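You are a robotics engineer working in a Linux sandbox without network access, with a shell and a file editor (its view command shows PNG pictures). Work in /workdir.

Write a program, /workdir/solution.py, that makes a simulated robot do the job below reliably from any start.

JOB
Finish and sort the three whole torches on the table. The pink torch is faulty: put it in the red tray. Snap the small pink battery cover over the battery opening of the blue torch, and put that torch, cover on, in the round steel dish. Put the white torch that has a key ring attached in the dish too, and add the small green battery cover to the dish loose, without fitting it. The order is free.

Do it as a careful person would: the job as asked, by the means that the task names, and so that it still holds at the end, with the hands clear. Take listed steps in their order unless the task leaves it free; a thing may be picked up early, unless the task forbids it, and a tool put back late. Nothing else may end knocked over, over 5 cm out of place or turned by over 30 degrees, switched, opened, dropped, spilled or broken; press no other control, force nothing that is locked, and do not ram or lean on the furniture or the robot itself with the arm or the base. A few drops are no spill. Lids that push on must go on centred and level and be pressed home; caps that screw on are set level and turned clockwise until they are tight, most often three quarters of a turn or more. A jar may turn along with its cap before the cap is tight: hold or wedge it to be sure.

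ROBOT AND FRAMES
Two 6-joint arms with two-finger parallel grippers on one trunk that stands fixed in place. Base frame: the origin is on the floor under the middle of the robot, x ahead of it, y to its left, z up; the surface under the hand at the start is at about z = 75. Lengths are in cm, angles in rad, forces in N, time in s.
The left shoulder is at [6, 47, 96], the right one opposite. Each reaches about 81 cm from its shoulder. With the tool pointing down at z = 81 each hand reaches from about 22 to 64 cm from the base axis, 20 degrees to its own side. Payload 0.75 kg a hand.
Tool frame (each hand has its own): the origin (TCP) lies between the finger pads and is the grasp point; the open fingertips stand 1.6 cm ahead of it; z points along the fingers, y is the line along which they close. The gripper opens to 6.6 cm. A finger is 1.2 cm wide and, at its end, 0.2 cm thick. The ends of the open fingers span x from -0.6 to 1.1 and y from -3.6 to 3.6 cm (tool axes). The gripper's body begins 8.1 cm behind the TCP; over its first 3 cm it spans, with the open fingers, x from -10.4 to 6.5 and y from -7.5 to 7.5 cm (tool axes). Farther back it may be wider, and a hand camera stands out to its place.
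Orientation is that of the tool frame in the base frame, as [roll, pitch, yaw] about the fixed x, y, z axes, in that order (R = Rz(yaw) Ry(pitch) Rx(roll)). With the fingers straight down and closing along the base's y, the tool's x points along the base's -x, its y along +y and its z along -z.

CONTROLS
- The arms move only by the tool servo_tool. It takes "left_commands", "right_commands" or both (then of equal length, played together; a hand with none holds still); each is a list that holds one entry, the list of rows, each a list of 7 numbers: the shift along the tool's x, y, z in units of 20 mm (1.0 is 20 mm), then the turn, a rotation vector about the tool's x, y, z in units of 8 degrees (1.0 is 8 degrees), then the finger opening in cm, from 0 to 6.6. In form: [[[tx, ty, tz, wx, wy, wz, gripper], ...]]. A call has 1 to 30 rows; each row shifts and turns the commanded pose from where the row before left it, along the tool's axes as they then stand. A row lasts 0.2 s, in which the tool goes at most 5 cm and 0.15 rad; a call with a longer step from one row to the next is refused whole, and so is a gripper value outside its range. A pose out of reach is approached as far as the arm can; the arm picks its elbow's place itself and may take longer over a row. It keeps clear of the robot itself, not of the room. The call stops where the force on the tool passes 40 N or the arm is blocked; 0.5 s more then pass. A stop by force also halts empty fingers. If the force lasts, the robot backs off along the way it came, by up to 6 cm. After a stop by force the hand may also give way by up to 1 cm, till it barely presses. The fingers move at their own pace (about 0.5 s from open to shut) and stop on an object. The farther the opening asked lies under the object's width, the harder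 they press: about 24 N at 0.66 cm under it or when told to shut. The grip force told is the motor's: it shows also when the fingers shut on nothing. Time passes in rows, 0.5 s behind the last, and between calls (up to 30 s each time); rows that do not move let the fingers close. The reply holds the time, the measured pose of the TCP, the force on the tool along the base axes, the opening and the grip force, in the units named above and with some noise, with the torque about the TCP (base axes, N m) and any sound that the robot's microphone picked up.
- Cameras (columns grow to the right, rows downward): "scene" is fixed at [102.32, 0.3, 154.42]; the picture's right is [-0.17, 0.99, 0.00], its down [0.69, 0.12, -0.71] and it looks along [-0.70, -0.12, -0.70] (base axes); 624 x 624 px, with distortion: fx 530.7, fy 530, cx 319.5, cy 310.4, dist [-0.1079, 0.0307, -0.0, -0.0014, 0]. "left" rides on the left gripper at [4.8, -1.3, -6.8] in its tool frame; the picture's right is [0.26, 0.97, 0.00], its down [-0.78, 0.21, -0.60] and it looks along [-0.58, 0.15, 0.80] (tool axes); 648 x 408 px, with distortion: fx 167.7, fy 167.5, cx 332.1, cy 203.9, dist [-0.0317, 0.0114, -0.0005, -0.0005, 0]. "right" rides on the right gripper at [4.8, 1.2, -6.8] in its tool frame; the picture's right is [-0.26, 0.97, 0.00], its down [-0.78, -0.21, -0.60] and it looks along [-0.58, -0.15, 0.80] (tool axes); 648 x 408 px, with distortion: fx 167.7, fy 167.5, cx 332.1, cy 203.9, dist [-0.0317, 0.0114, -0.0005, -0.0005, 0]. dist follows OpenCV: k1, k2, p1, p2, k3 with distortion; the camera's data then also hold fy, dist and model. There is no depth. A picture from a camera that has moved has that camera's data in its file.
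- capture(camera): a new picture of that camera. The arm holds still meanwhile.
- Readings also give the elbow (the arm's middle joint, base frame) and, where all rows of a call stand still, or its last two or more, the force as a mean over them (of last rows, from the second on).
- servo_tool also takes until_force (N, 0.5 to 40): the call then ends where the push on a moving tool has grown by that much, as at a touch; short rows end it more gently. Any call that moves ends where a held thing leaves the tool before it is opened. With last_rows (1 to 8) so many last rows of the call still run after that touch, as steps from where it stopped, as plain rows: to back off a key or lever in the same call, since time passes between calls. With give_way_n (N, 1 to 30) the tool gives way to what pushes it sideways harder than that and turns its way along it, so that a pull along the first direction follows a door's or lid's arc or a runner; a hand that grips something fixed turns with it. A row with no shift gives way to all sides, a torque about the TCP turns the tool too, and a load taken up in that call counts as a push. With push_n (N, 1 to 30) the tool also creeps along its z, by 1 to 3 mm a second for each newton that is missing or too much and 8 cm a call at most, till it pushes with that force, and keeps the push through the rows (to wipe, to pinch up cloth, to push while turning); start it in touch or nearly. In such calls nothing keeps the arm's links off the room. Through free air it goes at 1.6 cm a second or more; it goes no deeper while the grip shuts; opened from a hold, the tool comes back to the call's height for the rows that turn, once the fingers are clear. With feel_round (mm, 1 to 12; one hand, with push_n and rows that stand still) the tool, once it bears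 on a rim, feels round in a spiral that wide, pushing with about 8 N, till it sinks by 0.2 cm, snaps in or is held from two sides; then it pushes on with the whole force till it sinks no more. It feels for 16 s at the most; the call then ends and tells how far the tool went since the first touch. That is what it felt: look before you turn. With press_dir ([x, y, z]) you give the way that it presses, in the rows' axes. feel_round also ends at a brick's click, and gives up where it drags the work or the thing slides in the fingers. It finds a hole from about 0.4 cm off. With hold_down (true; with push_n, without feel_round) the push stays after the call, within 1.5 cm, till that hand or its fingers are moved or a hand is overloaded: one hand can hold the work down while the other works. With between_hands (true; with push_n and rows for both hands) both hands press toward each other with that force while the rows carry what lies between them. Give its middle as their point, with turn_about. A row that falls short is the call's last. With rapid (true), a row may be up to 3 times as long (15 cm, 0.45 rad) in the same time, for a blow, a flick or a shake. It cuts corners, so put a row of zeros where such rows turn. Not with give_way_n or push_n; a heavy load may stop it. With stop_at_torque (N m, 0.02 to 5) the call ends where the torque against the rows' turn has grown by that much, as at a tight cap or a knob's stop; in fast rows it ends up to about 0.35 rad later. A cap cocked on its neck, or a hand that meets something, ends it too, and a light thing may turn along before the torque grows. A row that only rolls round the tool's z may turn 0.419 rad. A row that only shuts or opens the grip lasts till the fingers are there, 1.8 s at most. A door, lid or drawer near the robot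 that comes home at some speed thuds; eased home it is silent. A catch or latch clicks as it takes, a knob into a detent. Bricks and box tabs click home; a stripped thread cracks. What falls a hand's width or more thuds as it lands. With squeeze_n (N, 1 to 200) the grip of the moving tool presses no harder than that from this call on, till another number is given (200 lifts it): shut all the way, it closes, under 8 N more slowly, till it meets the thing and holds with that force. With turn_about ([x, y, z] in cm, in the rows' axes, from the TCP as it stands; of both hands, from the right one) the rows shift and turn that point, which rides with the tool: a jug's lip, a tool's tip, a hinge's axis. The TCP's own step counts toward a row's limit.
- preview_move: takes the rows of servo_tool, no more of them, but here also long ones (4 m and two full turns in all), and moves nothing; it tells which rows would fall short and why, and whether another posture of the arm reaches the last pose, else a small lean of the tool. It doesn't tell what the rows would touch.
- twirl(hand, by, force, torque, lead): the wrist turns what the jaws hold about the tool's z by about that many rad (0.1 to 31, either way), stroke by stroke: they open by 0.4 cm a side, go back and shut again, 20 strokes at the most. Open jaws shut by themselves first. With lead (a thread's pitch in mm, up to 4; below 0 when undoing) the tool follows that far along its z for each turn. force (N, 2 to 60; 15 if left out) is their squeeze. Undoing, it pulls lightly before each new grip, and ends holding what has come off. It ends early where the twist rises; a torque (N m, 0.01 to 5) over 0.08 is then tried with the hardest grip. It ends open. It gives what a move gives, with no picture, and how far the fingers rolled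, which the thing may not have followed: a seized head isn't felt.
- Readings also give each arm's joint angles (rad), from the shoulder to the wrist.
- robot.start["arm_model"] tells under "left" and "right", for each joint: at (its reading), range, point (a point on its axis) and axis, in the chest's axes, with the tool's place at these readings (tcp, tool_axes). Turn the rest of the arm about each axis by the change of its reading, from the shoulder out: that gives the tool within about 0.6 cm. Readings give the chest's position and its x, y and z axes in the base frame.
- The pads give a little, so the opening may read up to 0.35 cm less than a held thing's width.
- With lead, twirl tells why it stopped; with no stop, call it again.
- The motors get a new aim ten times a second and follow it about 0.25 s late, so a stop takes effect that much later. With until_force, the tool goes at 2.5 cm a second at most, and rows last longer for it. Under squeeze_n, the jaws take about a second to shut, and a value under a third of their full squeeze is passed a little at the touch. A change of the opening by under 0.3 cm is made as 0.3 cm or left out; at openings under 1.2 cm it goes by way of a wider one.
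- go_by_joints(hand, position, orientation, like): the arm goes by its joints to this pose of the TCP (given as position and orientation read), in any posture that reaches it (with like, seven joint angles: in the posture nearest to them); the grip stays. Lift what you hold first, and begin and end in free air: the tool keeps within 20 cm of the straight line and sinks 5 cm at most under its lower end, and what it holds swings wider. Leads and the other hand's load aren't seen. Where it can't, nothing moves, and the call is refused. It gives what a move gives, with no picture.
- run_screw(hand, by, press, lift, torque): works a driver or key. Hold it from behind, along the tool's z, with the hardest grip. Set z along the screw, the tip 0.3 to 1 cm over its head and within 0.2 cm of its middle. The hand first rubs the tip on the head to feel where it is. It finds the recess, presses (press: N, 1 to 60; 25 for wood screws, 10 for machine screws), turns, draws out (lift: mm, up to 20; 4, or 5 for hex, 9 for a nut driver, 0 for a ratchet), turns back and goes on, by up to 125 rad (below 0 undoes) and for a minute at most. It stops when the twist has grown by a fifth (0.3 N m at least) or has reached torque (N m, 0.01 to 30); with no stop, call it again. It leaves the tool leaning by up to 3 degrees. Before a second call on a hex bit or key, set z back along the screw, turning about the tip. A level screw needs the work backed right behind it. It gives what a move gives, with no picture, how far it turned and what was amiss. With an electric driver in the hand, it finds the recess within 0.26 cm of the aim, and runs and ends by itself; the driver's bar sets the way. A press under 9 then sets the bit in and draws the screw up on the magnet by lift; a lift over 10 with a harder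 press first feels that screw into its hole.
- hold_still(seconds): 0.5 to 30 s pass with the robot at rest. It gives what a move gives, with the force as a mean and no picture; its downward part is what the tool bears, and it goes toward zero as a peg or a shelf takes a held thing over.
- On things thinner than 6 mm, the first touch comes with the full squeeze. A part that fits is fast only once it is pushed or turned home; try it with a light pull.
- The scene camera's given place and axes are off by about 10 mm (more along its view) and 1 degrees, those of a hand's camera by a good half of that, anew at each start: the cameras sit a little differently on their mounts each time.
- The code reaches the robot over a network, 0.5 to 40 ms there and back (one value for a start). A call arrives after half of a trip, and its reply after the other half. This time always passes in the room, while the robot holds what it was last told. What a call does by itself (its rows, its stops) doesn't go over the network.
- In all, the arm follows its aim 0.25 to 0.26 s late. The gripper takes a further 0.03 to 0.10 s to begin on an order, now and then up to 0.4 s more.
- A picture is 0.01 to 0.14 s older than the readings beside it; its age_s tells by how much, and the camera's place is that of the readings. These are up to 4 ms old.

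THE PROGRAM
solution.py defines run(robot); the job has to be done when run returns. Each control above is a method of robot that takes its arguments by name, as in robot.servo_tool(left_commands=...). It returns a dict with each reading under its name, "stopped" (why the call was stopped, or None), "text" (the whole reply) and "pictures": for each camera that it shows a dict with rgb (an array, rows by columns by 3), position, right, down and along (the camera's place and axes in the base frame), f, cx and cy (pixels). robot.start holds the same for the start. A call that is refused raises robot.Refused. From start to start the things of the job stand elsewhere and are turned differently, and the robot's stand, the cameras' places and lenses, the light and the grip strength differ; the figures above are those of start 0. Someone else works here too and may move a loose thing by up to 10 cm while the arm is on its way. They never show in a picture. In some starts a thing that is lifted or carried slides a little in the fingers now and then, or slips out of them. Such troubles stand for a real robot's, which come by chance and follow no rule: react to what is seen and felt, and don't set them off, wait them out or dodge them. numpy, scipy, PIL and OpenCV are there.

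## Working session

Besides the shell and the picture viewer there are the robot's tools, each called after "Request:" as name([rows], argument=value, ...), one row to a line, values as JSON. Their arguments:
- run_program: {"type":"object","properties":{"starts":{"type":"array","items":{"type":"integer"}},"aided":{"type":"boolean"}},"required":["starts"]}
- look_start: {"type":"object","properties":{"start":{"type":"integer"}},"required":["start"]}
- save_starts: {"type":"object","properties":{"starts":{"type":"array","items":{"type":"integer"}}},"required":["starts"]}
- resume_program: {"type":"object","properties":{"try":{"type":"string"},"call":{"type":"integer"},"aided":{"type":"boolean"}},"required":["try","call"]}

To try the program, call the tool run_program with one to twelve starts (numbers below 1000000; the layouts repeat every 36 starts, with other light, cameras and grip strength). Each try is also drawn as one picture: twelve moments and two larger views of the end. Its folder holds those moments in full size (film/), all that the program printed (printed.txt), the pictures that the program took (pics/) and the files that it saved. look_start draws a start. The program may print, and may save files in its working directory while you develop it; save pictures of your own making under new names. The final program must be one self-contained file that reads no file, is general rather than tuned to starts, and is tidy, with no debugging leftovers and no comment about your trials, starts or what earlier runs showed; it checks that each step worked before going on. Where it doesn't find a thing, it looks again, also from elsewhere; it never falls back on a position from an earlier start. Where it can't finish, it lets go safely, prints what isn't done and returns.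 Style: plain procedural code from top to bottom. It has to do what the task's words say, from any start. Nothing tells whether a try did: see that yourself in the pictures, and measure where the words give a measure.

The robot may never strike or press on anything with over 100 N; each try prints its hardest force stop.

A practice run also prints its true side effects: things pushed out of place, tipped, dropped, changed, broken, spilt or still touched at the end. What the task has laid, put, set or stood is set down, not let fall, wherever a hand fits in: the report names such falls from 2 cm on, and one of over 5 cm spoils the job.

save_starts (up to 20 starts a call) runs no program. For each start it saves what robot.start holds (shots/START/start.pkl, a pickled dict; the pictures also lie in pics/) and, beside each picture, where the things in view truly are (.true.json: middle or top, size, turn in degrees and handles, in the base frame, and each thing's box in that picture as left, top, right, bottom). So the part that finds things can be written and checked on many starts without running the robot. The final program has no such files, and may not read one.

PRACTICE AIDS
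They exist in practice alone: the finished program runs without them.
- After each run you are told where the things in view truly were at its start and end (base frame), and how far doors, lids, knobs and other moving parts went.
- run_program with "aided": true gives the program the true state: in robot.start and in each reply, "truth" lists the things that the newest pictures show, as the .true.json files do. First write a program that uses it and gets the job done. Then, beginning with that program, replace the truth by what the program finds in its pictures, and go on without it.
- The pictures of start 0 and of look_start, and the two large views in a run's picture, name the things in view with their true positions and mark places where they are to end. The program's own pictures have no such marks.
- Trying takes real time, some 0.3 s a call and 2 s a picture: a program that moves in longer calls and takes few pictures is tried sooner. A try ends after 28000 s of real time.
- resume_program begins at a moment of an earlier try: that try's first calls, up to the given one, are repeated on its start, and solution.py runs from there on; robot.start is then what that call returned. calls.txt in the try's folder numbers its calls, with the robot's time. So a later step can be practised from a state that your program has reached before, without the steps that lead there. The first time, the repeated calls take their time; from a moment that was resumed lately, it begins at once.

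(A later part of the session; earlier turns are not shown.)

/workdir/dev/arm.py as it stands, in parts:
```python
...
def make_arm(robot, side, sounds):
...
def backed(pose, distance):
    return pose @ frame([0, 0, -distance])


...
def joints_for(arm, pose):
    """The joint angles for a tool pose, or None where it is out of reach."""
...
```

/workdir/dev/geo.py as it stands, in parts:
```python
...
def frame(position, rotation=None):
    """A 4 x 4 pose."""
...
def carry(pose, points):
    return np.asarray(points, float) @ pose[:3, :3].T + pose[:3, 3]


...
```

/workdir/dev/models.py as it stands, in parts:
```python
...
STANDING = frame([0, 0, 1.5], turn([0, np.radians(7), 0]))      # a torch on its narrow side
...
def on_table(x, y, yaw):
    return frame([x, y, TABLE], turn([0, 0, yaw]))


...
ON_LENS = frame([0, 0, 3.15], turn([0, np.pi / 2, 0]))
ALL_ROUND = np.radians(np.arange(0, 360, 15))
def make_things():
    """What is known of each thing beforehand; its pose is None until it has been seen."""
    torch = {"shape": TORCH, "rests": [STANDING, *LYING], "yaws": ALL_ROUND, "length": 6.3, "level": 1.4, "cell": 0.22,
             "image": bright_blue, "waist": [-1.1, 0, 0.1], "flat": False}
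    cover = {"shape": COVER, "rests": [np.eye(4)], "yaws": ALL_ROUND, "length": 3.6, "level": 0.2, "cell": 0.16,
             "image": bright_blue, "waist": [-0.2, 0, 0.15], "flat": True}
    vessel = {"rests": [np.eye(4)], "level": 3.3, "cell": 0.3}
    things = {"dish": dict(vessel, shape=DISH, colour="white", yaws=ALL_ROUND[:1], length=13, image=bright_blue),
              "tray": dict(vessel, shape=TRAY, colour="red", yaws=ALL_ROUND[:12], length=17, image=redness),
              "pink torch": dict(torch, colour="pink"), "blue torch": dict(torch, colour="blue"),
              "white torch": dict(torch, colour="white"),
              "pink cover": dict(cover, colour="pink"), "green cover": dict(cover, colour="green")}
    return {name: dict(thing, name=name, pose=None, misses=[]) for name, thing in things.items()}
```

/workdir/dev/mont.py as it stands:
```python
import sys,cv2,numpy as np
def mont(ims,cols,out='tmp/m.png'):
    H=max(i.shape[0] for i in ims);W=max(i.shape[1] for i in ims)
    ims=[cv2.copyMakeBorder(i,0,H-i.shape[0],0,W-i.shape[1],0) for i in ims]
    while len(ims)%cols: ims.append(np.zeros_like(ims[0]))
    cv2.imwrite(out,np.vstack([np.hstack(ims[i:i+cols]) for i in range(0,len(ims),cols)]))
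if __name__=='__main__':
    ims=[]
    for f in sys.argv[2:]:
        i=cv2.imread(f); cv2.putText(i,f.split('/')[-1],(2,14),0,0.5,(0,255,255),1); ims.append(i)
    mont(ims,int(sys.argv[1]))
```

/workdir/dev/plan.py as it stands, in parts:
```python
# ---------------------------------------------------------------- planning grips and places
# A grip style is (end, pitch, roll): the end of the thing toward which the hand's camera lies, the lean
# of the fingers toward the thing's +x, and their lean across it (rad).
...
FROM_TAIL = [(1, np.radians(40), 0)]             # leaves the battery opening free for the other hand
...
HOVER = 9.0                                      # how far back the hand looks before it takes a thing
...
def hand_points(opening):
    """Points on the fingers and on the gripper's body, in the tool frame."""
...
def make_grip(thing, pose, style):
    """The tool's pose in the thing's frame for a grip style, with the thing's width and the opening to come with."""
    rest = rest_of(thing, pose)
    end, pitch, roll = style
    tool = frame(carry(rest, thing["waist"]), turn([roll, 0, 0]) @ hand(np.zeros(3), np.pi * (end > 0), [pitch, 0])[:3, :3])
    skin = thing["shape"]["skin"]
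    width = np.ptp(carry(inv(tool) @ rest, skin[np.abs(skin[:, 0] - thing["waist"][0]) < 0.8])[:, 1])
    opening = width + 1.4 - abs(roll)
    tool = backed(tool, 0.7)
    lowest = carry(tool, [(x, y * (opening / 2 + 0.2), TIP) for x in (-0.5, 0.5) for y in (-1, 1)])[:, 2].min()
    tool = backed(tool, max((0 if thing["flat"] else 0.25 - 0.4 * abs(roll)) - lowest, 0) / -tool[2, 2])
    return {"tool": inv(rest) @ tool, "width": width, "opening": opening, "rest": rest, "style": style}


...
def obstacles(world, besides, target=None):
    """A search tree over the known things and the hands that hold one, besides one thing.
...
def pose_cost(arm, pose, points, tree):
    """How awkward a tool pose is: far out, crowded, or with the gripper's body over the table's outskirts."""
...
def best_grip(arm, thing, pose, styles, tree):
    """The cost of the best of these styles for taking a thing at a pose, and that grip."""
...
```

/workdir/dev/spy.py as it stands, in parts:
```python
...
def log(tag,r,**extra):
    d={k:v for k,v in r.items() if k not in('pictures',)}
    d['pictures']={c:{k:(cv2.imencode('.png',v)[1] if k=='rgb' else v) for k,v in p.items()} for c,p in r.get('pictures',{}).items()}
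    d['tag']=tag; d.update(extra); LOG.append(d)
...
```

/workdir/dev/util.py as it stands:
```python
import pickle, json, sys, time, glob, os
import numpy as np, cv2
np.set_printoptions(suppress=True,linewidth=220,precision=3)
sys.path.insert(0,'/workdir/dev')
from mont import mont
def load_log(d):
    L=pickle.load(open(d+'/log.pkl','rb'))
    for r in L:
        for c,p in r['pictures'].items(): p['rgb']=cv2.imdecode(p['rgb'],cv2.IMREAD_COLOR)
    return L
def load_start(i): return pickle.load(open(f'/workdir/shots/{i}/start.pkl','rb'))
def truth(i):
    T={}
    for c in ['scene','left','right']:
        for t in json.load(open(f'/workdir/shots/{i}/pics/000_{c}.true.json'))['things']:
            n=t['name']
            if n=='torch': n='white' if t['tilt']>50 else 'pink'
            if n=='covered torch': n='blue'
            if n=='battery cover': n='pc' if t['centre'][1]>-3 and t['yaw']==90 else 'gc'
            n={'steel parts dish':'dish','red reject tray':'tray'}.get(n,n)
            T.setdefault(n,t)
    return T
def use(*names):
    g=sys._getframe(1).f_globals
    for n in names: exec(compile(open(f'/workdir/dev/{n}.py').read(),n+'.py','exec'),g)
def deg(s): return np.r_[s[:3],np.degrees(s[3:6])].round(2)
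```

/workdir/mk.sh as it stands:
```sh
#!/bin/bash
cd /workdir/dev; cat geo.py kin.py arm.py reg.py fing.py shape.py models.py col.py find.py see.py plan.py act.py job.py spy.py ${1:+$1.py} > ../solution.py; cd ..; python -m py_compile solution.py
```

View /workdir/tmp/m.png

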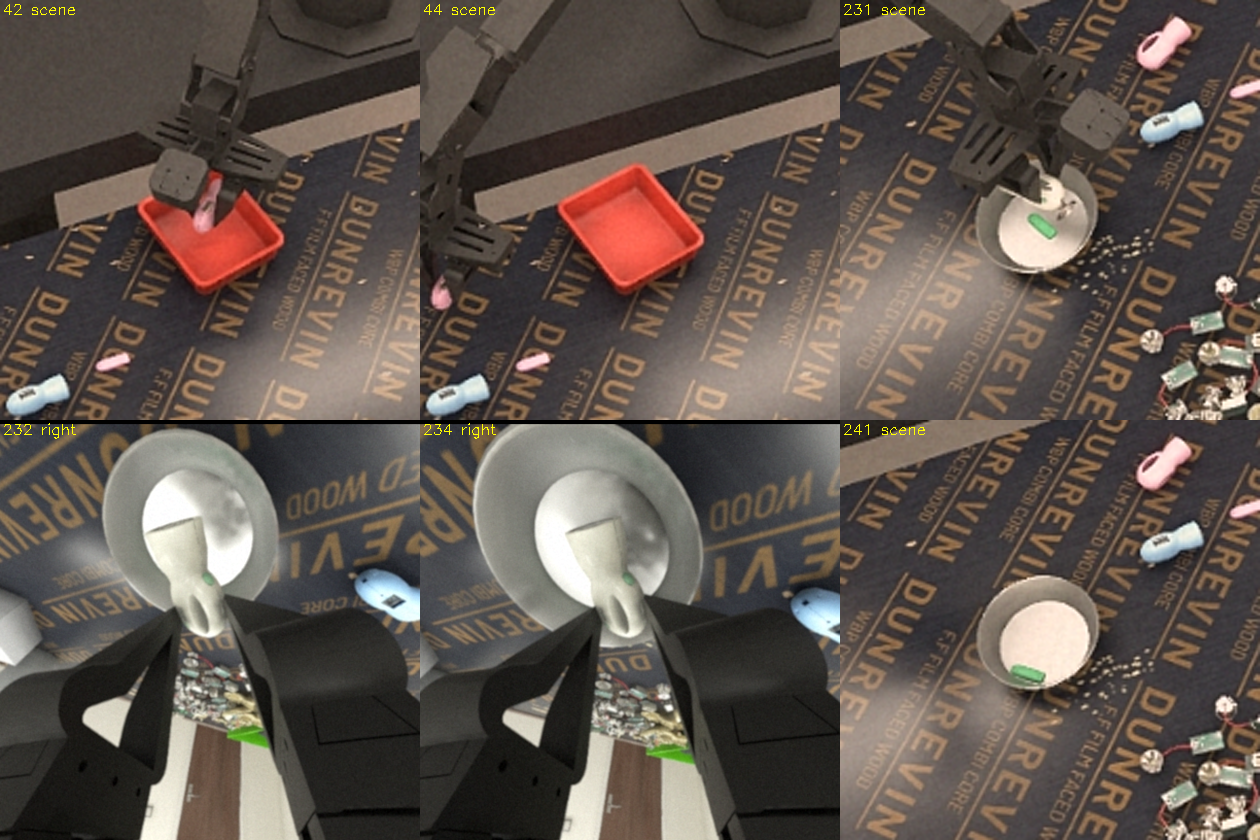

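```bash
cd /workdir; cat > tmp/l.py <<'E'
import sys,glob; sys.path.insert(0,'/workdir/dev')
from util import *
d=glob.glob('runs/'+sys.argv[1]+'*')[0]; L=pickle.load(open(d+'/log.pkl','rb')); s=sys.argv[2]
for i in range(int(sys.argv[3]),min(int(sys.argv[4])+1,len(L))):
    r=L[i]
    if s+'_position' in r:
        rows=r.get('args',{}).get(s+'_commands',[[]])[0]
        t=[(t['name'][:3],*t['centre'],t['yaw'],t['tilt']) for t in r.get('truth',[]) if t['name'] in('covered torch','torch','battery cover') and np.linalg.norm(np.array(r[s+'_position'][:2])-t['centre'][:2])<6]
        print(i,r['tag'][:5],len(rows),rows[-1][6] if rows else '',r[s+'_position'],np.degrees(r[s+'_orientation']).round(0),r[s+'_force'],r[s+'_opening'],r[s+'_grasp_force'],t)
    else: print(i,r['tag'])
E
python tmp/l.py 030_start12 right 226 240; python tmp/l.py 030_start0 left 144 157;  python tmp/l.py 030_start12 right 279 290; python tmp/l.py 030_start0 right 58 64
```

```text
226 servo 5 4.06427799216495 [68.88, -26.73, 77.54] [-153.   -1.  -64.] [-3.5, 0.0, -2.4] 4.1 0.0 [('tor', 69.9, -27.9, 76.2, -69.0, 100)]
227 servo 5 4.06427799216495 [68.97, -26.79, 77.67] [-153.   -1.  -64.] [0.4, 0.2, -1.4] 4.1 0.0 [('tor', 69.9, -27.9, 76.2, -69.0, 100)]
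228 servo 3 0.0 [68.96, -26.76, 77.67] [-153.   -1.  -64.] [12.4, 3.9, 0.6] 2.75 27.2 [('tor', 70.0, -27.8, 76.2, -70.0, 100)]
229 servo 30 0.0 [47.36, -17.13, 83.9] [-169.    9. -131.] [6.8, 5.5, -6.8] 2.65 28.1 [('tor', 46.8, -18.2, 82.2, -136.0, 119)]
230 servo 1 0.0 [47.31, -17.03, 83.88] [-169.    9. -131.] [-6.5, -4.7, -2.0] 2.65 27.8 [('tor', 46.7, -18.1, 82.2, -136.0, 120)]
231 capture
232 capture
233 servo 7 0.0 [47.48, -16.72, 80.47] [-171.    9. -132.] [-4.8, -5.9, 1.7] 2.65 28.1 [('bat', 47.5, -19.3, 75.6, 29.0, 0), ('tor', 46.8, -17.7, 78.8, -137.0, 121)]
234 capture
235 servo 5 0.0 [47.71, -16.8, 79.19] [-170.    8. -132.] [3.9, 1.1, 4.1] 1.46 27.7 [('bat', 50.1, -21.5, 75.6, 52.0, 0), ('tor', 47.2, -18.0, 77.0, -134.0, 167)]
236 servo 5 0.0 [47.57, -16.6, 79.22] [-171.    9. -132.] [9.9, 5.9, 4.7] 1.46 27.5 [('bat', 50.0, -21.3, 75.6, 52.0, 0), ('tor', 47.1, -17.7, 77.0, -135.0, 167)]
237 servo 3 1.5 [47.35, -16.47, 79.23] [-171.    9. -132.] [8.4, 5.7, 4.7] 1.46 27.9 [('bat', 50.0, -21.3, 75.6, 52.0, 0), ('tor', 47.0, -17.6, 77.0, -134.0, 163)]
238 servo 10 1.5 [45.42, -16.24, 87.67] [-172.    8. -132.] [-3.5, -1.7, -0.6] 1.46 28.0 [('tor', 45.1, -17.4, 85.4, -135.0, 163)]
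239 servo 30 1.5 [28.43, -36.99, 100.23] [ 179.    1. -176.] [10.2, 7.0, 0.7] 1.46 27.5 [('tor', 27.1, -37.4, 98.0, -178.0, 169)]
240 servo 5 1.5 [27.96, -37.85, 100.59] [ 179.    1. -178.] [-3.7, -1.7, -0.4] 1.46 27.9 [('tor', 26.6, -38.2, 98.4, -179.0, 169)]
144 servo 5 3.7583772790052072 [24.26, 6.92, 77.12] [180. -14. 149.] [1.6, -1.5, -3.3] 3.78 0.0 [('cov', 24.8, 6.5, 76.5, -31.0, 7)]
145 servo 3 0.0 [24.26, 6.9, 77.13] [180. -14. 149.] [1.5, -0.8, 0.8] 2.16 24.0 [('cov', 24.9, 6.5, 76.5, -32.0, 7)]
146 servo 25 0.0 [30.12, -7.08, 81.89] [-180.  -15.  -90.] [-5.6, 8.9, -0.4] 2.04 23.8 [('cov', 30.2, -6.3, 81.4, 89.0, 11)]
147 capture
148 servo 7 0.0 [29.7, -6.48, 77.52] [-180.  -10.  -89.] [4.4, -5.5, -2.2] 2.04 24.1 [('cov', 29.7, -5.7, 77.1, 89.0, 7)]
149 servo 5 0.0 [29.67, -6.65, 77.66] [-180.  -11.  -89.] [1.5, -4.3, -0.4] 2.04 24.1 [('cov', 29.7, -5.9, 77.2, 89.0, 7)]
150 servo 5 0.0 [29.98, -7.02, 78.27] [-180.  -11.  -89.] [4.4, -10.7, 1.2] 2.04 24.0 [('cov', 30.0, -6.2, 77.8, 89.0, 8)]
151 capture
152 servo 5 0.0 [29.81, -6.53, 76.91] [-179.  -11.  -89.] [1.5, -1.0, 2.4] 2.04 24.0 [('cov', 29.8, -5.7, 76.5, 89.0, 7)]
153 servo 5 0.0 [29.83, -6.63, 76.88] [-180.  -10.  -89.] [-4.0, 10.6, 3.3] 2.04 23.9 [('cov', 29.9, -5.8, 76.5, 90.0, 7)]
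154 servo 5 0.0 [29.91, -6.84, 77.0] [-179.  -11.  -89.] [2.7, -4.1, 2.5] 2.04 23.6 [('cov', 29.9, -6.0, 76.6, 90.0, 7)]
155 servo 3 2.44 [29.9, -6.85, 76.95] [-179.  -11.  -89.] [-0.8, 3.5, 0.4] 2.46 0.1 [('cov', 29.7, -5.9, 76.4, 94.0, 26)]
156 servo 3 3.16 [29.9, -6.86, 76.95] [-179.  -11.  -89.] [-0.5, 2.7, -0.5] 3.15 0.2 [('cov', 29.5, -5.9, 76.4, 93.0, 33)]
157 servo 10 3.16 [29.84, -5.79, 85.4] [-180.  -10.  -89.] [4.8, -12.3, 0.5] 3.15 0.0 [('cov', 27.4, -6.0, 76.2, 95.0, 104)]
279 servo 5 3.7583772790052072 [41.82, -4.67, 77.45] [180.   1. -81.] [1.2, 0.9, -0.5] 3.76 0.2 [('cov', 41.9, -3.9, 76.5, 96.0, 7)]
280 servo 3 0.0 [41.82, -4.65, 77.45] [180.   1. -81.] [10.1, 9.9, 0.2] 2.18 28.3 [('cov', 41.9, -3.9, 76.5, 96.0, 7)]
281 servo 24 0.0 [29.76, -12.52, 82.45] [180.   1. -87.] [-2.1, -3.1, -4.1] 2.16 27.9 [('cov', 29.9, -11.9, 81.5, 91.0, 8)]
282 capture
283 servo 7 0.0 [29.69, -12.2, 78.56] [180.   1. -87.] [0.2, 0.1, -1.3] 2.16 28.5 [('cov', 29.8, -11.5, 77.7, 91.0, 8)]
284 servo 5 0.0 [29.62, -12.38, 78.27] [179.   1. -87.] [-1.9, -1.2, -1.8] 2.16 28.3 [('cov', 29.7, -11.7, 77.4, 91.0, 8)]
285 capture
286 servo 5 0.0 [29.86, -12.44, 77.4] [179.   1. -88.] [2.6, 2.4, -1.3] 2.16 28.2 [('cov', 29.9, -11.8, 76.5, 90.0, 8)]
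287 servo 5 0.0 [29.73, -12.49, 77.37] [180.   1. -88.] [-1.8, -3.2, -1.1] 2.16 28.1 [('cov', 29.8, -11.8, 76.5, 90.0, 7)]
288 servo 3 2.56 [29.74, -12.5, 77.38] [180.   1. -88.] [2.9, 2.7, -1.9] 2.57 0.0 [('cov', 29.9, -11.8, 76.5, 88.0, 21)]
289 servo 3 3.2699999999999996 [29.76, -12.51, 77.38] [180.   1. -88.] [2.9, 2.2, -2.0] 3.26 0.1 [('cov', 30.2, -11.8, 76.4, 89.0, 31)]
290 servo 10 3.2699999999999996 [29.52, -12.59, 86.31] [180.   1. -88.] [-0.3, -2.6, -1.7] 3.26 0.1 [('cov', 32.2, -11.8, 76.2, 87.0, 105)]
58 capture
59 servo 5 2.6698423257140713 [23.29, -25.01, 77.03] [178. -25. 130.] [1.6, 0.3, -4.4] 2.7 0.0 [('bat', 21.7, -24.2, 75.2, 134.0, 0)]
60 servo 5 2.6698423257140713 [23.36, -24.82, 77.21] [177. -25. 131.] [-6.8, -2.8, 0.3] 2.7 0.1 [('bat', 21.7, -24.2, 75.2, 134.0, 0)]
61 servo 5 2.6698423257140713 [23.35, -24.82, 76.85] [177. -26. 130.] [-5.0, -7.4, 12.9] 2.82 3.2 [('bat', 21.7, -24.2, 75.2, 134.0, 0)]
62 servo 3 0.0 [23.16, -24.89, 76.87] [178. -26. 131.] [3.0, 1.3, 1.4] 2.43 0.0 [('bat', 21.6, -24.3, 75.2, 129.0, 0)]
63 servo 3 3.13 [23.22, -24.94, 76.85] [178. -26. 131.] [-1.0, -0.1, 1.5] 3.12 0.0 [('bat', 21.6, -24.3, 75.2, 129.0, 0)]
64 servo 14 3.13 [25.02, -26.2, 85.41] [177. -27. 131.] [-1.8, -2.2, 2.4] 3.12 0.1 [('bat', 21.6, -24.3, 75.2, 129.0, 0)]
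```

```bash
cd /workdir; cat tmp/p2.py; cat dev/x2.py; cat dev/hook.py | head -40
```

```text
import sys; sys.path.insert(0,'dev')
from util import *
use('geo','kin','arm','reg','fing','shape','models','col','find','see','plan','act','job')
N={'pink torch':'pink','blue torch':'blue','white torch':'white','pink cover':'pc','green cover':'gc','dish':'dish','tray':'tray'}
for i in range(36):
    class R: start=load_start(i)
    w={'arms':[make_arm(R,s,[]) for s in('left','right')],'things':make_things()}; T=truth(i); o=''; t0=time.time()
    for n in('blue torch','pink cover','dish','tray'):
        t=T[N[n]]; th=w['things'][n]; th['pose']=on_table(*t['centre'][:2],np.radians(t['yaw']))@th['rests'][0]
    P=work_places(w)
    print(i,len(P),[(round(c,1),*p[:2,3],round(np.degrees(heading(p)))) for c,p in P[:1]],'pc',T['pc']['centre'][:2],'dish',T['dish']['centre'][:2],'tray',T['tray']['centre'][:2],'%.1f'%(time.time()-t0))
FRESH=1
def _run(robot):
    world=restore(robot,'024_start0/s171'); placer,holder=world['arms']
    Q=open('/workdir/dev/queue.txt').read().strip().split('\n'); open('/workdir/dev/queue.txt','w').write('\n'.join(Q[1:]))
    dx,dy,dyaw=map(float,Q[0].split()); trace('CASE',dx,dy,dyaw)
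    torch=holder["load"]["thing"]["pose"]; cur=[SEAT]
    def rel(tag):
        seen,sh=cover_on_torch(holder,cur[0]); cur[0]=seen; trace(tag,placer["force"], gap(SEAT,seen),round(sh,2),placer['read'][:3,3],holder['read'][:3,3]); return seen
    def above(h): return torch@frame([dx,dy,h])@SEAT@frame([0,0,0],turn([0,0,np.radians(dyaw)]))@inv(placer['load']['pose'])
    move(placer,above(0.7)); line_up(holder,placer)
    for h in(0.3,0.1):
        creep(placer,above(h)); line_up(holder,placer)
    cur[0]=frame([dx,dy,0])@SEAT
    send(placer,[raised(placer['aim'],-0.15),raised(placer['aim'],-0.3)]); rel('down')
    set_grip(placer,1.7)
    move(placer,raised(tool_pose(placer),1.2)); seen=rel('up')
    set_grip(placer,0)
    R=tool_pose(placer)[:3,:3]
    top=carry(torch@seen,[0,0,0.38]); goal=frame(top-R@np.array([-0.5,0,TIP]),R)
    settle(placer,raised(goal,0.5)); creep(placer,raised(goal,0.1)); rel('touch')
    J=forward(placer['chain'],placer['joints'])[1]
    soft=J.T@np.r_[0,0,-1,0,0,0]/np.array([1,1,1,.3,.3,.3]); step=J@soft; step/=-step[2]; trace('dir',step)
    start = placer["aim"]
    for depth in np.arange(0.5, 3.1, 0.5):
        through = send(placer, [nudged(start, step*(depth-back)) for back in (0.33, 0.17, 0)]); rel('press')
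        if cover_is_on(world): break
    move(placer,raised(tool_pose(placer),1.5)); rel('end')


# ---- development only
import pickle, time, os, traceback
np.set_printoptions(suppress=True,linewidth=220,precision=3)
LOG=[]
def deg(s): return np.r_[s[:3],np.degrees(s[3:6])].round(2)
def log(tag,r,**extra):
    d={k:v for k,v in r.items() if k not in('pictures',)}
    d['pictures']={c:{k:(cv2.imencode('.png',v)[1] if k=='rgb' else v) for k,v in p.items()} for c,p in r.get('pictures',{}).items()}
    d['tag']=tag; d.update(extra); LOG.append(d)
    return r
def note(**k): LOG[-1].update({a:(b.copy() if hasattr(b,'copy') else b) for a,b in k.items()})
def dump(): pickle.dump(LOG,open('log.pkl','wb'))
class Spy:
    def __init__(s,robot): s.robot=robot; s.start=robot.start; s.Refused=robot.Refused; log('start',robot.start)
    def __getattr__(s,name):
        def f(**k):
            r=getattr(s.robot,name)(**k); log(name,r,args=k)
            if name!='preview_move':
                ex=[l for l in r['text'].split('\n') if not l.startswith(('left_','right_','chest','clock','left joints','right joints','taken','stops so far'))]
                if ex: print('   !!',len(LOG)-1,' | '.join(ex)[:300])
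            return r
        return f
def tr(name=None):
    for r in LOG[::-1]:
        if r.get('truth'):
            o=[t for t in r['truth'] if t['name']==name]
            if o: return o
    return []
```

```bash
cd /workdir; cat > tmp/p3.py <<'E'
import sys; sys.path.insert(0,'dev')
from util import *
use('geo','kin','arm','reg','fing','shape','models','col','find','see','plan','act','job')
N={'pink torch':'pink','blue torch':'blue','white torch':'white','pink cover':'pc','green cover':'gc','dish':'dish','tray':'tray'}
for i in range(36):
    class R: start=load_start(i)
    w={'arms':[make_arm(R,s,[]) for s in('left','right')],'things':make_things()}; T=truth(i); o=''; t0=time.time()
    for n in('blue torch','pink cover','dish','tray'):
        t=T[N[n]]; th=w['things'][n]; th['pose']=on_table(*t['centre'][:2],np.radians(t['yaw']))@th['rests'][0]
    b=w['things']['blue torch']; tree=obstacles(w,b); L,Rr=w['arms']
    c=lambda a,st: round(best_grip(a,b,b['pose'],[(e,np.radians(p),np.radians(r)) for e,p,r in st],tree)[0],1)
    print(i,T['blue']['centre'][:2],T['blue']['yaw'],'R tail',[c(Rr,[(1,p,0)]) for p in(40,30,20,0)],'L tail',[c(L,[(1,p,0)]) for p in(40,30)],'e-1',[c(a,[(-1,p,0)]) for a in (Rr,L) for p in(40,)],'L head',c(L,[(-1,-24,0)]))
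g=make_grip(b,STANDING,FROM_TAIL[0]); print(g['tool'],np.degrees(np.arctan2(g['tool'][0,2],-g['tool'][2,2])))
E
python tmp/p3.py
```

```text
0 [24.8, 6.5] -31.0 R tail [100.0, 100.0, 100.0, np.float64(2.9)] L tail [100.0, 100.0] e-1 [100.0, 100.0] L head 0.2
1 [26.1, -21.1] 177.0 R tail [np.float64(2.4), np.float64(0.4), np.float64(0.3), np.float64(0.3)] L tail [100.0, 100.0] e-1 [np.float64(0.3), 100.0] L head 100.0
2 [32.5, 1.1] 34.0 R tail [100.0, 100.0, np.float64(3.3), np.float64(0.5)] L tail [100.0, 100.0] e-1 [np.float64(0.4), np.float64(0.7)] L head 0.5
3 [27.9, 3.1] 164.0 R tail [100.0, np.float64(1.3), np.float64(0.8), np.float64(0.4)] L tail [100.0, 100.0] e-1 [100.0, 100.0] L head 100.0
4 [28.8, -13.3] -148.0 R tail [100.0, np.float64(0.3), np.float64(0.3), np.float64(0.3)] L tail [100.0, 100.0] e-1 [100.0, 100.0] L head 100.0
5 [25.7, -4.7] -99.0 R tail [100.0, 100.0, np.float64(1.4), np.float64(0.9)] L tail [np.float64(1.8), np.float64(1.6)] e-1 [100.0, np.float64(1.7)] L head 100.0
6 [26.7, 1.2] -16.0 R tail [100.0, 100.0, 100.0, np.float64(1.1)] L tail [100.0, 100.0] e-1 [100.0, 100.0] L head 0.4
7 [25.8, -19.2] 4.0 R tail [100.0, 100.0, 100.0, np.float64(1.0)] L tail [100.0, 100.0] e-1 [100.0, 100.0] L head 100.0
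8 [22.9, -1.1] 20.0 R tail [100.0, 100.0, 100.0, 100.0] L tail [100.0, 100.0] e-1 [100.0, 100.0] L head 0.2
9 [36.8, -16.9] 109.0 R tail [np.float64(0.6), np.float64(0.6), np.float64(0.6), np.float64(0.5)] L tail [100.0, 100.0] e-1 [np.float64(0.3), 100.0] L head 100.0
10 [40.4, 4.0] -76.0 R tail [100.0, 100.0, 100.0, 100.0] L tail [np.float64(2.5), np.float64(0.6)] e-1 [100.0, np.float64(0.3)] L head 100.0
11 [26.0, -10.5] -133.0 R tail [100.0, np.float64(0.2), np.float64(0.2), np.float64(0.2)] L tail [np.float64(0.5), np.float64(0.7)] e-1 [100.0, np.float64(0.6)] L head 100.0
12 [41.9, -3.9] 96.0 R tail [np.float64(5.0), np.float64(0.5), np.float64(0.5), np.float64(0.6)] L tail [100.0, 100.0] e-1 [np.float64(0.3), 100.0] L head 0.7
13 [32.7, -16.1] -13.0 R tail [100.0, 100.0, 100.0, np.float64(0.4)] L tail [100.0, 100.0] e-1 [np.float64(0.3), 100.0] L head 100.0
14 [33.7, -15.8] 40.0 R tail [100.0, 100.0, np.float64(0.5), 100.0] L tail [100.0, 100.0] e-1 [100.0, 100.0] L head 100.0
15 [30.9, 4.6] 97.0 R tail [np.float64(0.4), np.float64(0.4), np.float64(0.3), np.float64(0.8)] L tail [100.0, 100.0] e-1 [np.float64(0.4), 100.0] L head 0.6
16 [29.1, -7.4] -95.0 R tail [100.0, 100.0, np.float64(0.4), np.float64(0.3)] L tail [np.float64(0.4), np.float64(0.4)] e-1 [100.0, np.float64(0.4)] L head 100.0
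17 [37.2, -14.0] 164.0 R tail [np.float64(5.1), np.float64(0.6), np.float64(0.5), np.float64(0.5)] L tail [100.0, 100.0] e-1 [np.float64(0.3), 100.0] L head 100.0
18 [24.0, -10.8] 133.0 R tail [np.float64(0.5), np.float64(0.5), np.float64(0.5), np.float64(1.0)] L tail [100.0, 100.0] e-1 [np.float64(0.3), 100.0] L head 100.0
19 [29.9, 0.2] -176.0 R tail [100.0, 100.0, 100.0, np.float64(0.5)] L tail [100.0, 100.0] e-1 [100.0, 100.0] L head 100.0
20 [27.8, 9.3] -117.0 R tail [100.0, 100.0, 100.0, 100.0] L tail [np.float64(4.9), np.float64(0.8)] e-1 [100.0, np.float64(0.3)] L head 5.0
21 [33.3, -0.4] -17.0 R tail [100.0, 100.0, np.float64(4.0), np.float64(0.5)] L tail [100.0, 100.0] e-1 [np.float64(0.3), np.float64(0.3)] L head 100.0
22 [36.3, -4.6] 169.0 R tail [100.0, 100.0, np.float64(0.9), np.float64(0.5)] L tail [100.0, 100.0] e-1 [100.0, 100.0] L head 0.5
23 [28.0, -0.2] -85.0 R tail [100.0, 100.0, 100.0, np.float64(0.5)] L tail [np.float64(1.2), np.float64(1.1)] e-1 [100.0, np.float64(0.8)] L head 100.0
24 [32.0, 14.4] -159.0 R tail [100.0, 100.0, 100.0, 100.0] L tail [np.float64(0.5), np.float64(0.5)] e-1 [100.0, np.float64(0.3)] L head 3.8
25 [34.9, -8.0] -167.0 R tail [100.0, 100.0, np.float64(0.6), np.float64(0.5)] L tail [100.0, 100.0] e-1 [100.0, 100.0] L head 100.0
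26 [28.0, 1.5] 34.0 R tail [100.0, 100.0, 100.0, np.float64(1.1)] L tail [100.0, 100.0] e-1 [100.0, 100.0] L head 0.4
27 [27.7, -8.4] -154.0 R tail [100.0, np.float64(0.4), np.float64(0.3), np.float64(0.3)] L tail [100.0, 100.0] e-1 [100.0, 100.0] L head 100.0
28 [26.6, -12.1] -134.0 R tail [100.0, np.float64(0.2), np.float64(0.2), np.float64(0.2)] L tail [100.0, 100.0] e-1 [100.0, 100.0] L head 100.0
29 [21.5, -18.1] 171.0 R tail [np.float64(0.3), np.float64(0.3), np.float64(0.3), np.float64(0.9)] L tail [100.0, 100.0] e-1 [np.float64(0.3), 100.0] L head 100.0
30 [21.6, -3.0] -102.0 R tail [100.0, 100.0, 100.0, 100.0] L tail [100.0, 100.0] e-1 [100.0, 100.0] L head 100.0
31 [20.9, -10.9] -27.0 R tail [100.0, 100.0, 100.0, 100.0] L tail [100.0, 100.0] e-1 [100.0, 100.0] L head 100.0
32 [24.3, -16.4] -108.0 R tail [np.float64(5.8), np.float64(1.9), np.float64(1.5), np.float64(1.2)] L tail [np.float64(5.8), np.float64(2.5)] e-1 [100.0, np.float64(2.0)] L head 100.0
33 [25.9, -1.2] 85.0 R tail [100.0, 100.0, 100.0, np.float64(1.0)] L tail [100.0, 100.0] e-1 [100.0, 100.0] L head 2.8
34 [29.7, -5.3] 18.0 R tail [100.0, 100.0, 100.0, np.float64(1.1)] L tail [100.0, 100.0] e-1 [100.0, 100.0] L head 100.0
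35 [27.1, 3.1] 49.0 R tail [100.0, 100.0, 100.0, np.float64(1.0)] L tail [100.0, 100.0] e-1 [100.0, 100.0] L head 0.5
[[ 0.682 -0.     0.731 -1.612]
 [-0.    -1.     0.     0.   ]
 [ 0.731 -0.    -0.682  0.577]
 [ 0.     0.     0.     1.   ]] 47.0
```

```bash
cd /workdir; cat > dev/x5.py <<'E'
FRESH=1
def show(tag,r,s='right'):
    t=[(t['name'][:3],*t['centre'],t['yaw'],t['tilt']) for t in r.get('truth',[]) if t['name'] in('covered torch','torch','battery cover') and np.linalg.norm(np.array(r[s+'_position'][:2])-t['centre'][:2])<6]
    print(tag,r[s+'_position'],r[s+'_force'],r[s+'_opening'],r['stopped'],t)
def _run(robot):
    Q=open('/workdir/dev/queue.txt').read().strip().split('\n'); open('/workdir/dev/queue.txt','w').write('\n'.join(Q[1:]))
    def rows(R,**k): show(R[-1],robot.servo_tool(right_commands=[R],**k))
    G=lambda g,n=3:[[0,0,0,0,0,0,g]]*n
    exec(Q[0])
E
cat > dev/queue.txt <<'E'
rows(G(0)); rows(G(2.5)); rows(G(0)); rows(G(3.0)); rows(G(0))
[rows(G(g,2)) for g in (2.3,1.9,1.5,1.2,0)]
rows([[0,0,-0.17,0,0,0,2.67]]+G(2.67)); rows(G(0))
E
./mk.sh x5
```

```text
(no output)
```

Request:
resume_program(try="030_start12", call=288, aided=true)

```text
start 12: the program ran to its end; ended at 739 s after 5 calls; force stops 0; side effects: blue torch is still touched; torch was dropped, not set down; torch was let fall 21 cm into its place; picture: runs/031_start12/film.png
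truly, at the start (base frame, cm): torch middle [53.6, 12.0, 76.5], turned 139.0 degrees; red reject tray middle [29.0, 20.5, 76.7], turned 102.0 degrees; covered torch middle [41.9, -3.9, 76.5], turned 96.0 degrees; steel parts dish middle [47.5, -19.2, 76.7], turned -158.0 degrees; battery cover middle [26.5, -19.2, 75.2], turned 7.0 degrees; torch middle [69.9, -27.9, 76.2], turned -69.0 degrees; pliers middle [34.9, 78.8, 75.8], turned 180.0 degrees; screw jar middle [51.0, 61.0, 78.0], turned 90.0 degrees; press lever middle [58.9, 46.2, 100.2], turned to -0.0 degrees (shut 0.0, open 100.0); kitchen scale middle [61.0, 74.0, 75.9], turned 90.0 degrees; battery cover middle [40.0, 5.0, 75.2], turned 90.0 degrees; light module middle [63.1, -7.0, 75.5], turned -96.0 degrees; press ram middle [64.0, 42.0, 91.0], slid to -0.0 (shut 0.0, open 5.2); light module middle [67.0, -10.9, 75.5], turned -80.0 degrees; light module middle [63.4, -1.1, 75.7], turned -131.0 degrees; kitchen scale tare button middle [69.6, 79.5, 76.9], slid to -0.0 (shut 0.0, open 0.2)
truly, at the end (base frame, cm): torch middle [32.0, -1.9, 76.2], turned 119.0 degrees; red reject tray middle [29.0, 20.5, 76.7], turned 102.0 degrees; covered torch middle [29.8, -11.5, 76.5], turned 89.0 degrees; steel parts dish middle [47.2, -18.9, 76.7], turned -158.0 degrees; battery cover middle [49.9, -21.3, 75.6], turned 52.0 degrees; torch middle [35.4, -37.8, 76.2], turned 50.0 degrees; battery cover middle [40.0, 5.0, 75.2], turned 90.0 degrees; press lever middle [58.9, 46.2, 100.2], turned to -0.0 degrees (shut 0.0, open 100.0); light module middle [63.1, -7.0, 75.5], turned -96.0 degrees; light module middle [63.4, -1.1, 75.7], turned -131.0 degrees; light module middle [67.0, -10.9, 75.5], turned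 -80.0 degrees; press ram middle [64.0, 42.0, 91.0], slid to -0.0 (shut 0.0, open 5.2); lower shell middle [63.5, 4.9, 75.7], turned 71.0 degrees; light module middle [67.3, -5.5, 75.7], turned 59.0 degrees; light module middle [66.6, -2.7, 75.7], turned -106.0 degrees; mating upper half middle [62.0, 8.8, 75.7], turned 41.0 degrees
truly, parts that move: press lever turns from 0 (shut) to 100 (open) degrees: -0 at the start, -0 to -0 on the way, -0 at the end; press ram slides from 0 (shut) to 52 (open) mm: -0 at the start, -0 to -0 on the way, -0 at the end; kitchen scale tare button slides from 0 (shut) to 2 (open) mm: -0 at the start, -0 to -0 on the way, -0 at the end; tuck box lid turns from 0 (shut) to 150 (open) degrees: -0 at the start, -0 to -0 on the way, -0 at the end; screwdriver run key slides from 0 (shut) to 2 (open) mm: -0 at the start, -0 to -0 on the way, -0 at the end
[0, 0, 0, 0, 0, 0, 0] [29.74, -12.53, 77.37] [1.8, 3.2, 0.2] 2.19 None [('cov', 29.9, -11.7, 76.5, 88.0, 18)]
[0, 0, 0, 0, 0, 0, 2.5] [29.67, -12.47, 77.38] [0.5, 0.9, -1.5] 2.48 None [('cov', 29.8, -11.6, 76.4, 87.0, 29)]
[0, 0, 0, 0, 0, 0, 0] [29.68, -12.48, 77.38] [3.7, 2.4, 0.4] 2.19 None [('cov', 29.8, -11.6, 76.6, 88.0, 23)]
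[0, 0, 0, 0, 0, 0, 3.0] [29.7, -12.47, 77.38] [2.6, 1.1, -0.9] 2.99 None [('cov', 30.0, -11.6, 76.4, 89.0, 33)]
[0, 0, 0, 0, 0, 0, 0] [29.71, -12.48, 77.38] [2.4, 2.9, -0.2] 2.19 None [('cov', 29.8, -11.5, 76.5, 89.0, 23)]
```

Request:
resume_program(try="030_start0", call=61, aided=true)

```text
start 0: the program ran to its end; ended at 145 s after 5 calls; force stops 1, the hardest at 40 N; side effects: none; picture: runs/032_start0/film.png
truly, at the start (base frame, cm): torch middle [47.0, 13.6, 76.5], turned 27.0 degrees; red reject tray middle [25.6, 23.2, 76.7], turned 152.0 degrees; covered torch middle [24.8, 6.5, 76.5], turned -31.0 degrees; steel parts dish middle [41.7, -13.1, 76.7], turned -73.0 degrees; battery cover middle [21.7, -24.2, 75.2], turned 134.0 degrees; torch middle [64.9, -22.9, 76.2], turned -69.0 degrees; battery cover middle [35.0, 10.0, 75.2], turned 90.0 degrees; index card middle [51.0, -57.0, 75.1], turned 90.0 degrees; microfibre cloth middle [29.8, -66.3, 75.3], its own corners [[40.6, -76.5, 75.3], [40.1, -56.1, 75.3], [19.5, -56.5, 75.3], [20.0, -76.9, 75.4]], 100% lying open; hair tie middle [66.7, -36.2, 81.1], turned 90.0 degrees; mating upper half middle [57.0, 13.8, 75.7], turned 41.0 degrees; tuck box lid middle [67.0, -37.0, 80.4], turned to -0.0 degrees (shut 0.0, open 150.0); sponge middle [64.5, -56.0, 76.6]; lower shell middle [58.5, 9.9, 75.7], turned 71.0 degrees; light module middle [58.4, 3.9, 75.7], turned -131.0 degrees; tuck box middle [66.7, -37.0, 77.7], turned 90.0 degrees
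truly, at the end (base frame, cm): torch middle [25.5, 23.6, 76.9], turned 119.0 degrees; red reject tray middle [25.6, 23.2, 76.7], turned 152.0 degrees; covered torch middle [24.8, 6.5, 76.5], turned -31.0 degrees; steel parts dish middle [41.7, -13.1, 76.7], turned -73.0 degrees; battery cover middle [21.4, -24.3, 75.2], turned 130.0 degrees; torch middle [64.9, -22.9, 76.2], turned -69.0 degrees; press ram middle [59.0, 47.0, 91.0], slid to -0.0 (shut 0.0, open 5.2); battery cover middle [35.0, 10.0, 75.2], turned 90.0 degrees; microfibre cloth middle [29.8, -66.3, 75.3], its own corners [[40.6, -76.5, 75.3], [40.1, -56.1, 75.3], [19.5, -56.5, 75.3], [20.0, -76.9, 75.4]], 100% lying open; screw jar middle [46.0, 66.0, 78.0], turned 90.0 degrees; light module middle [58.1, -2.0, 75.5], turned -96.0 degrees; index card middle [51.0, -57.0, 75.1], turned 90.0 degrees; mating upper half middle [57.0, 13.8, 75.7], turned 41.0 degrees; light module middle [62.0, -5.9, 75.5], turned -80.0 degrees
truly, parts that move: tuck box lid turns from 0 (shut) to 150 (open) degrees: -0 at the start, -0 to -0 on the way, -0 at the end; press ram slides from 0 (shut) to 52 (open) mm: -0 at the start, -0 to -0 on the way, -0 at the end; screwdriver direction slider slides from 0 (shut) to 7 (open) mm: 0 at the start, 0 to 0 on the way, 0 at the end
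[0, 0, 0, 0, 0, 0, 2.3] [23.28, -24.88, 76.84] [-5.1, -10.2, 16.4] 2.55 None [('bat', 21.7, -24.2, 75.2, 134.0, 0)]
[0, 0, 0, 0, 0, 0, 1.9] [23.15, -25.0, 76.83] [-2.9, -13.0, 19.1] 2.19 None [('bat', 21.7, -24.2, 75.2, 134.0, 0)]
[0, 0, 0, 0, 0, 0, 1.5] [23.08, -25.02, 76.84] [-9.1, -12.5, 17.2] 1.71 None [('bat', 21.5, -24.3, 75.2, 131.0, 0)]
[0, 0, 0, 0, 0, 0, 1.2] [23.03, -25.05, 76.84] [-3.8, -12.4, 20.6] 1.56 None [('bat', 21.5, -24.3, 75.2, 131.0, 0)]
[0, 0, 0, 0, 0, 0, 0] [23.02, -25.0, 76.85] [1.2, 1.6, 1.4] 1.41 stopped in row 1 (right hand): the force on the tool passed its limit at 40 N (the readings are from after the stop); the commanded pose is now the measured one [('bat', 21.4, -24.3, 75.2, 130.0, 0)]
```

Request:
resume_program(try="030_start0", call=61, aided=true)

```text
start 0: the program ran to its end; ended at 142 s after 2 calls; force stops 0; side effects: cover is still touched; picture: runs/033_start0/film.png
truly, at the start (base frame, cm): torch middle [47.0, 13.6, 76.5], turned 27.0 degrees; red reject tray middle [25.6, 23.2, 76.7], turned 152.0 degrees; covered torch middle [24.8, 6.5, 76.5], turned -31.0 degrees; steel parts dish middle [41.7, -13.1, 76.7], turned -73.0 degrees; battery cover middle [21.7, -24.2, 75.2], turned 134.0 degrees; torch middle [64.9, -22.9, 76.2], turned -69.0 degrees; battery cover middle [35.0, 10.0, 75.2], turned 90.0 degrees; index card middle [51.0, -57.0, 75.1], turned 90.0 degrees; microfibre cloth middle [29.8, -66.3, 75.3], its own corners [[40.6, -76.5, 75.3], [40.1, -56.1, 75.3], [19.5, -56.5, 75.3], [20.0, -76.9, 75.4]], 100% lying open; hair tie middle [66.7, -36.2, 81.1], turned 90.0 degrees; mating upper half middle [57.0, 13.8, 75.7], turned 41.0 degrees; tuck box lid middle [67.0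, -37.0, 80.4], turned to -0.0 degrees (shut 0.0, open 150.0); sponge middle [64.5, -56.0, 76.6]; lower shell middle [58.5, 9.9, 75.7], turned 71.0 degrees; light module middle [58.4, 3.9, 75.7], turned -131.0 degrees; tuck box middle [66.7, -37.0, 77.7], turned 90.0 degrees
truly, at the end (base frame, cm): torch middle [25.5, 23.6, 76.9], turned 119.0 degrees; red reject tray middle [25.6, 23.2, 76.7], turned 152.0 degrees; covered torch middle [24.8, 6.5, 76.5], turned -31.0 degrees; steel parts dish middle [41.7, -13.1, 76.7], turned -73.0 degrees; battery cover middle [21.8, -24.1, 75.4], turned 133.0 degrees; torch middle [64.9, -22.9, 76.2], turned -69.0 degrees; press ram middle [59.0, 47.0, 91.0], slid to -0.0 (shut 0.0, open 5.2); battery cover middle [35.0, 10.0, 75.2], turned 90.0 degrees; screw jar middle [46.0, 66.0, 78.0], turned 90.0 degrees; microfibre cloth middle [29.8, -66.3, 75.3], its own corners [[40.6, -76.5, 75.3], [40.1, -56.1, 75.3], [19.5, -56.5, 75.3], [20.0, -76.9, 75.4]], 100% lying open; light module middle [58.1, -2.0, 75.5], turned -96.0 degrees; index card middle [51.0, -57.0, 75.1], turned 90.0 degrees; light module middle [62.0, -5.9, 75.5], turned -80.0 degrees; mating upper half middle [57.0, 13.8, 75.7], turned 41.0 degrees
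truly, parts that move: tuck box lid turns from 0 (shut) to 150 (open) degrees: -0 at the start, -0 to -0 on the way, -0 at the end; press ram slides from 0 (shut) to 52 (open) mm: -0 at the start, -0 to -0 on the way, -0 at the end
[0, 0, 0, 0, 0, 0, 2.67] [23.33, -24.85, 76.85] [-6.2, -0.1, 0.5] 2.7 None [('bat', 21.7, -24.2, 75.2, 134.0, 0)]
[0, 0, 0, 0, 0, 0, 0] [23.41, -24.84, 76.86] [2.0, 0.8, -0.4] 1.11 None [('bat', 21.8, -24.1, 75.4, 133.0, 2)]
```

```bash
cd /workdir; python - <<'E'
import re
p=open('dev/plan.py').read()
old=p[p.index('# A grip style'):p.index('HOVER =')]
new='''# A grip style is (end, pitch, roll, place): the end of the thing toward which the hand's camera lies, the lean
# of the fingers toward the thing's +x and their lean across it (rad), and the x at which they take it.

BY_THE_HEAD = [(end, pitch, roll, 2.0) for end in (1, -1) for pitch in np.radians([0, 15, -15, 30, -30])
               for roll in np.radians([0, 8, -8, 15, -15, 21, -21, 26, -26, 30, -30, 34, -34, 38, -38, 42, -42])]
BY_THE_EDGES = [(end, pitch, 0, -0.2) for end in (1, -1) for pitch in np.radians([0, 12, -12, 24, -24])]
FROM_TAIL = [(1, np.radians(40), 0, -1.1)]             # leaves the battery opening free for the other hand
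FROM_SQUARE_END = [(-1, np.radians(-24), 0, -0.2)]     # faces that grip
UPENDING = [(end, np.radians(pitch), 0, -1.1)          # grips in which a torch can be stood on its lens
            for end, pitch in ((1, 24), (1, 32), (1, 40), (-1, 44), (-1, 52))]
'''
p=p.replace(old,new)
p=p.replace('''    end, pitch, roll = style
    tool = frame(carry(rest, thing["waist"]), turn''','''    end, pitch, roll, place = style
    tool = frame(carry(rest, [place, 0, 0.12]), turn''').replace('thing["waist"][0]','place')
open('dev/plan.py','w').write(p)
m=open('dev/models.py').read()
m=m.replace('"waist": [-1.1, 0, 0.1], ','').replace('"waist": [-0.2, 0, 0.15], ','')
open('dev/models.py','w').write(m)
E
cat > tmp/p4.py <<'E'
import sys; sys.path.insert(0,'dev')
from util import *
use('geo','kin','arm','reg','fing','shape','models','col','find','see','plan','act','job')
class R: start=load_start(0)
L,Rr=[make_arm(R,s,[]) for s in('left','right')]; print(Rr['chain']['range']); th=make_things()['blue torch']; tree=cKDTree(np.zeros((1,3)))
def ok(a,pose,g,hover):
    t=pose@g['tool']; P=hand_points(4)
    return pose_cost(a,t,P,tree)<3 and joints_for(a,t) is not None and (not hover or (pose_cost(a,backed(t,HOVER),P,tree)<100 and joints_for(a,backed(t,HOVER)) is not None))
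g=make_grip(th,STANDING,FROM_TAIL[0])
for x,y in((30,-14),(36,-14),(42,-14),(30,-4),(36,-4),(42,-4),(30,6),(36,6),(42,6),(36,-26),(44,-26)):
    print(x,y,*[a['side'][0]+' '+''.join('#' if ok(a,on_table(x,y,yaw)@ON_LENS,g,a is Rr) else '.' for yaw in ALL_ROUND) for a in (Rr,L)])
E
python tmp/p4.py
```

```text
[[-3.054  3.054]
 [-1.815  1.222]
 [ 0.035  3.107]
 [-3.054  3.054]
 [-1.833  2.199]
 [-3.054  3.054]]
30 -14 r ##.....####.#.#..####### l .....######.............
36 -14 r .......########..####### l ......#####.............
42 -14 r ........#######.#######. l .......###..............
30 -4 r .........##.#.##.####### l ..#####..##.#...........
36 -4 r ..........#####..######. l ...#####.#####..........
42 -4 r ..........#####..#####.. l .....###.####...........
30 6 r ............#.##..####.. l ########.##.#.###.......
36 6 r ............####.####... l .#######..######........
42 6 r ............####.###.... l ...#####..######........
36 -26 r #...##########..######## l ........................
44 -26 r ......########.########. l ........................
```

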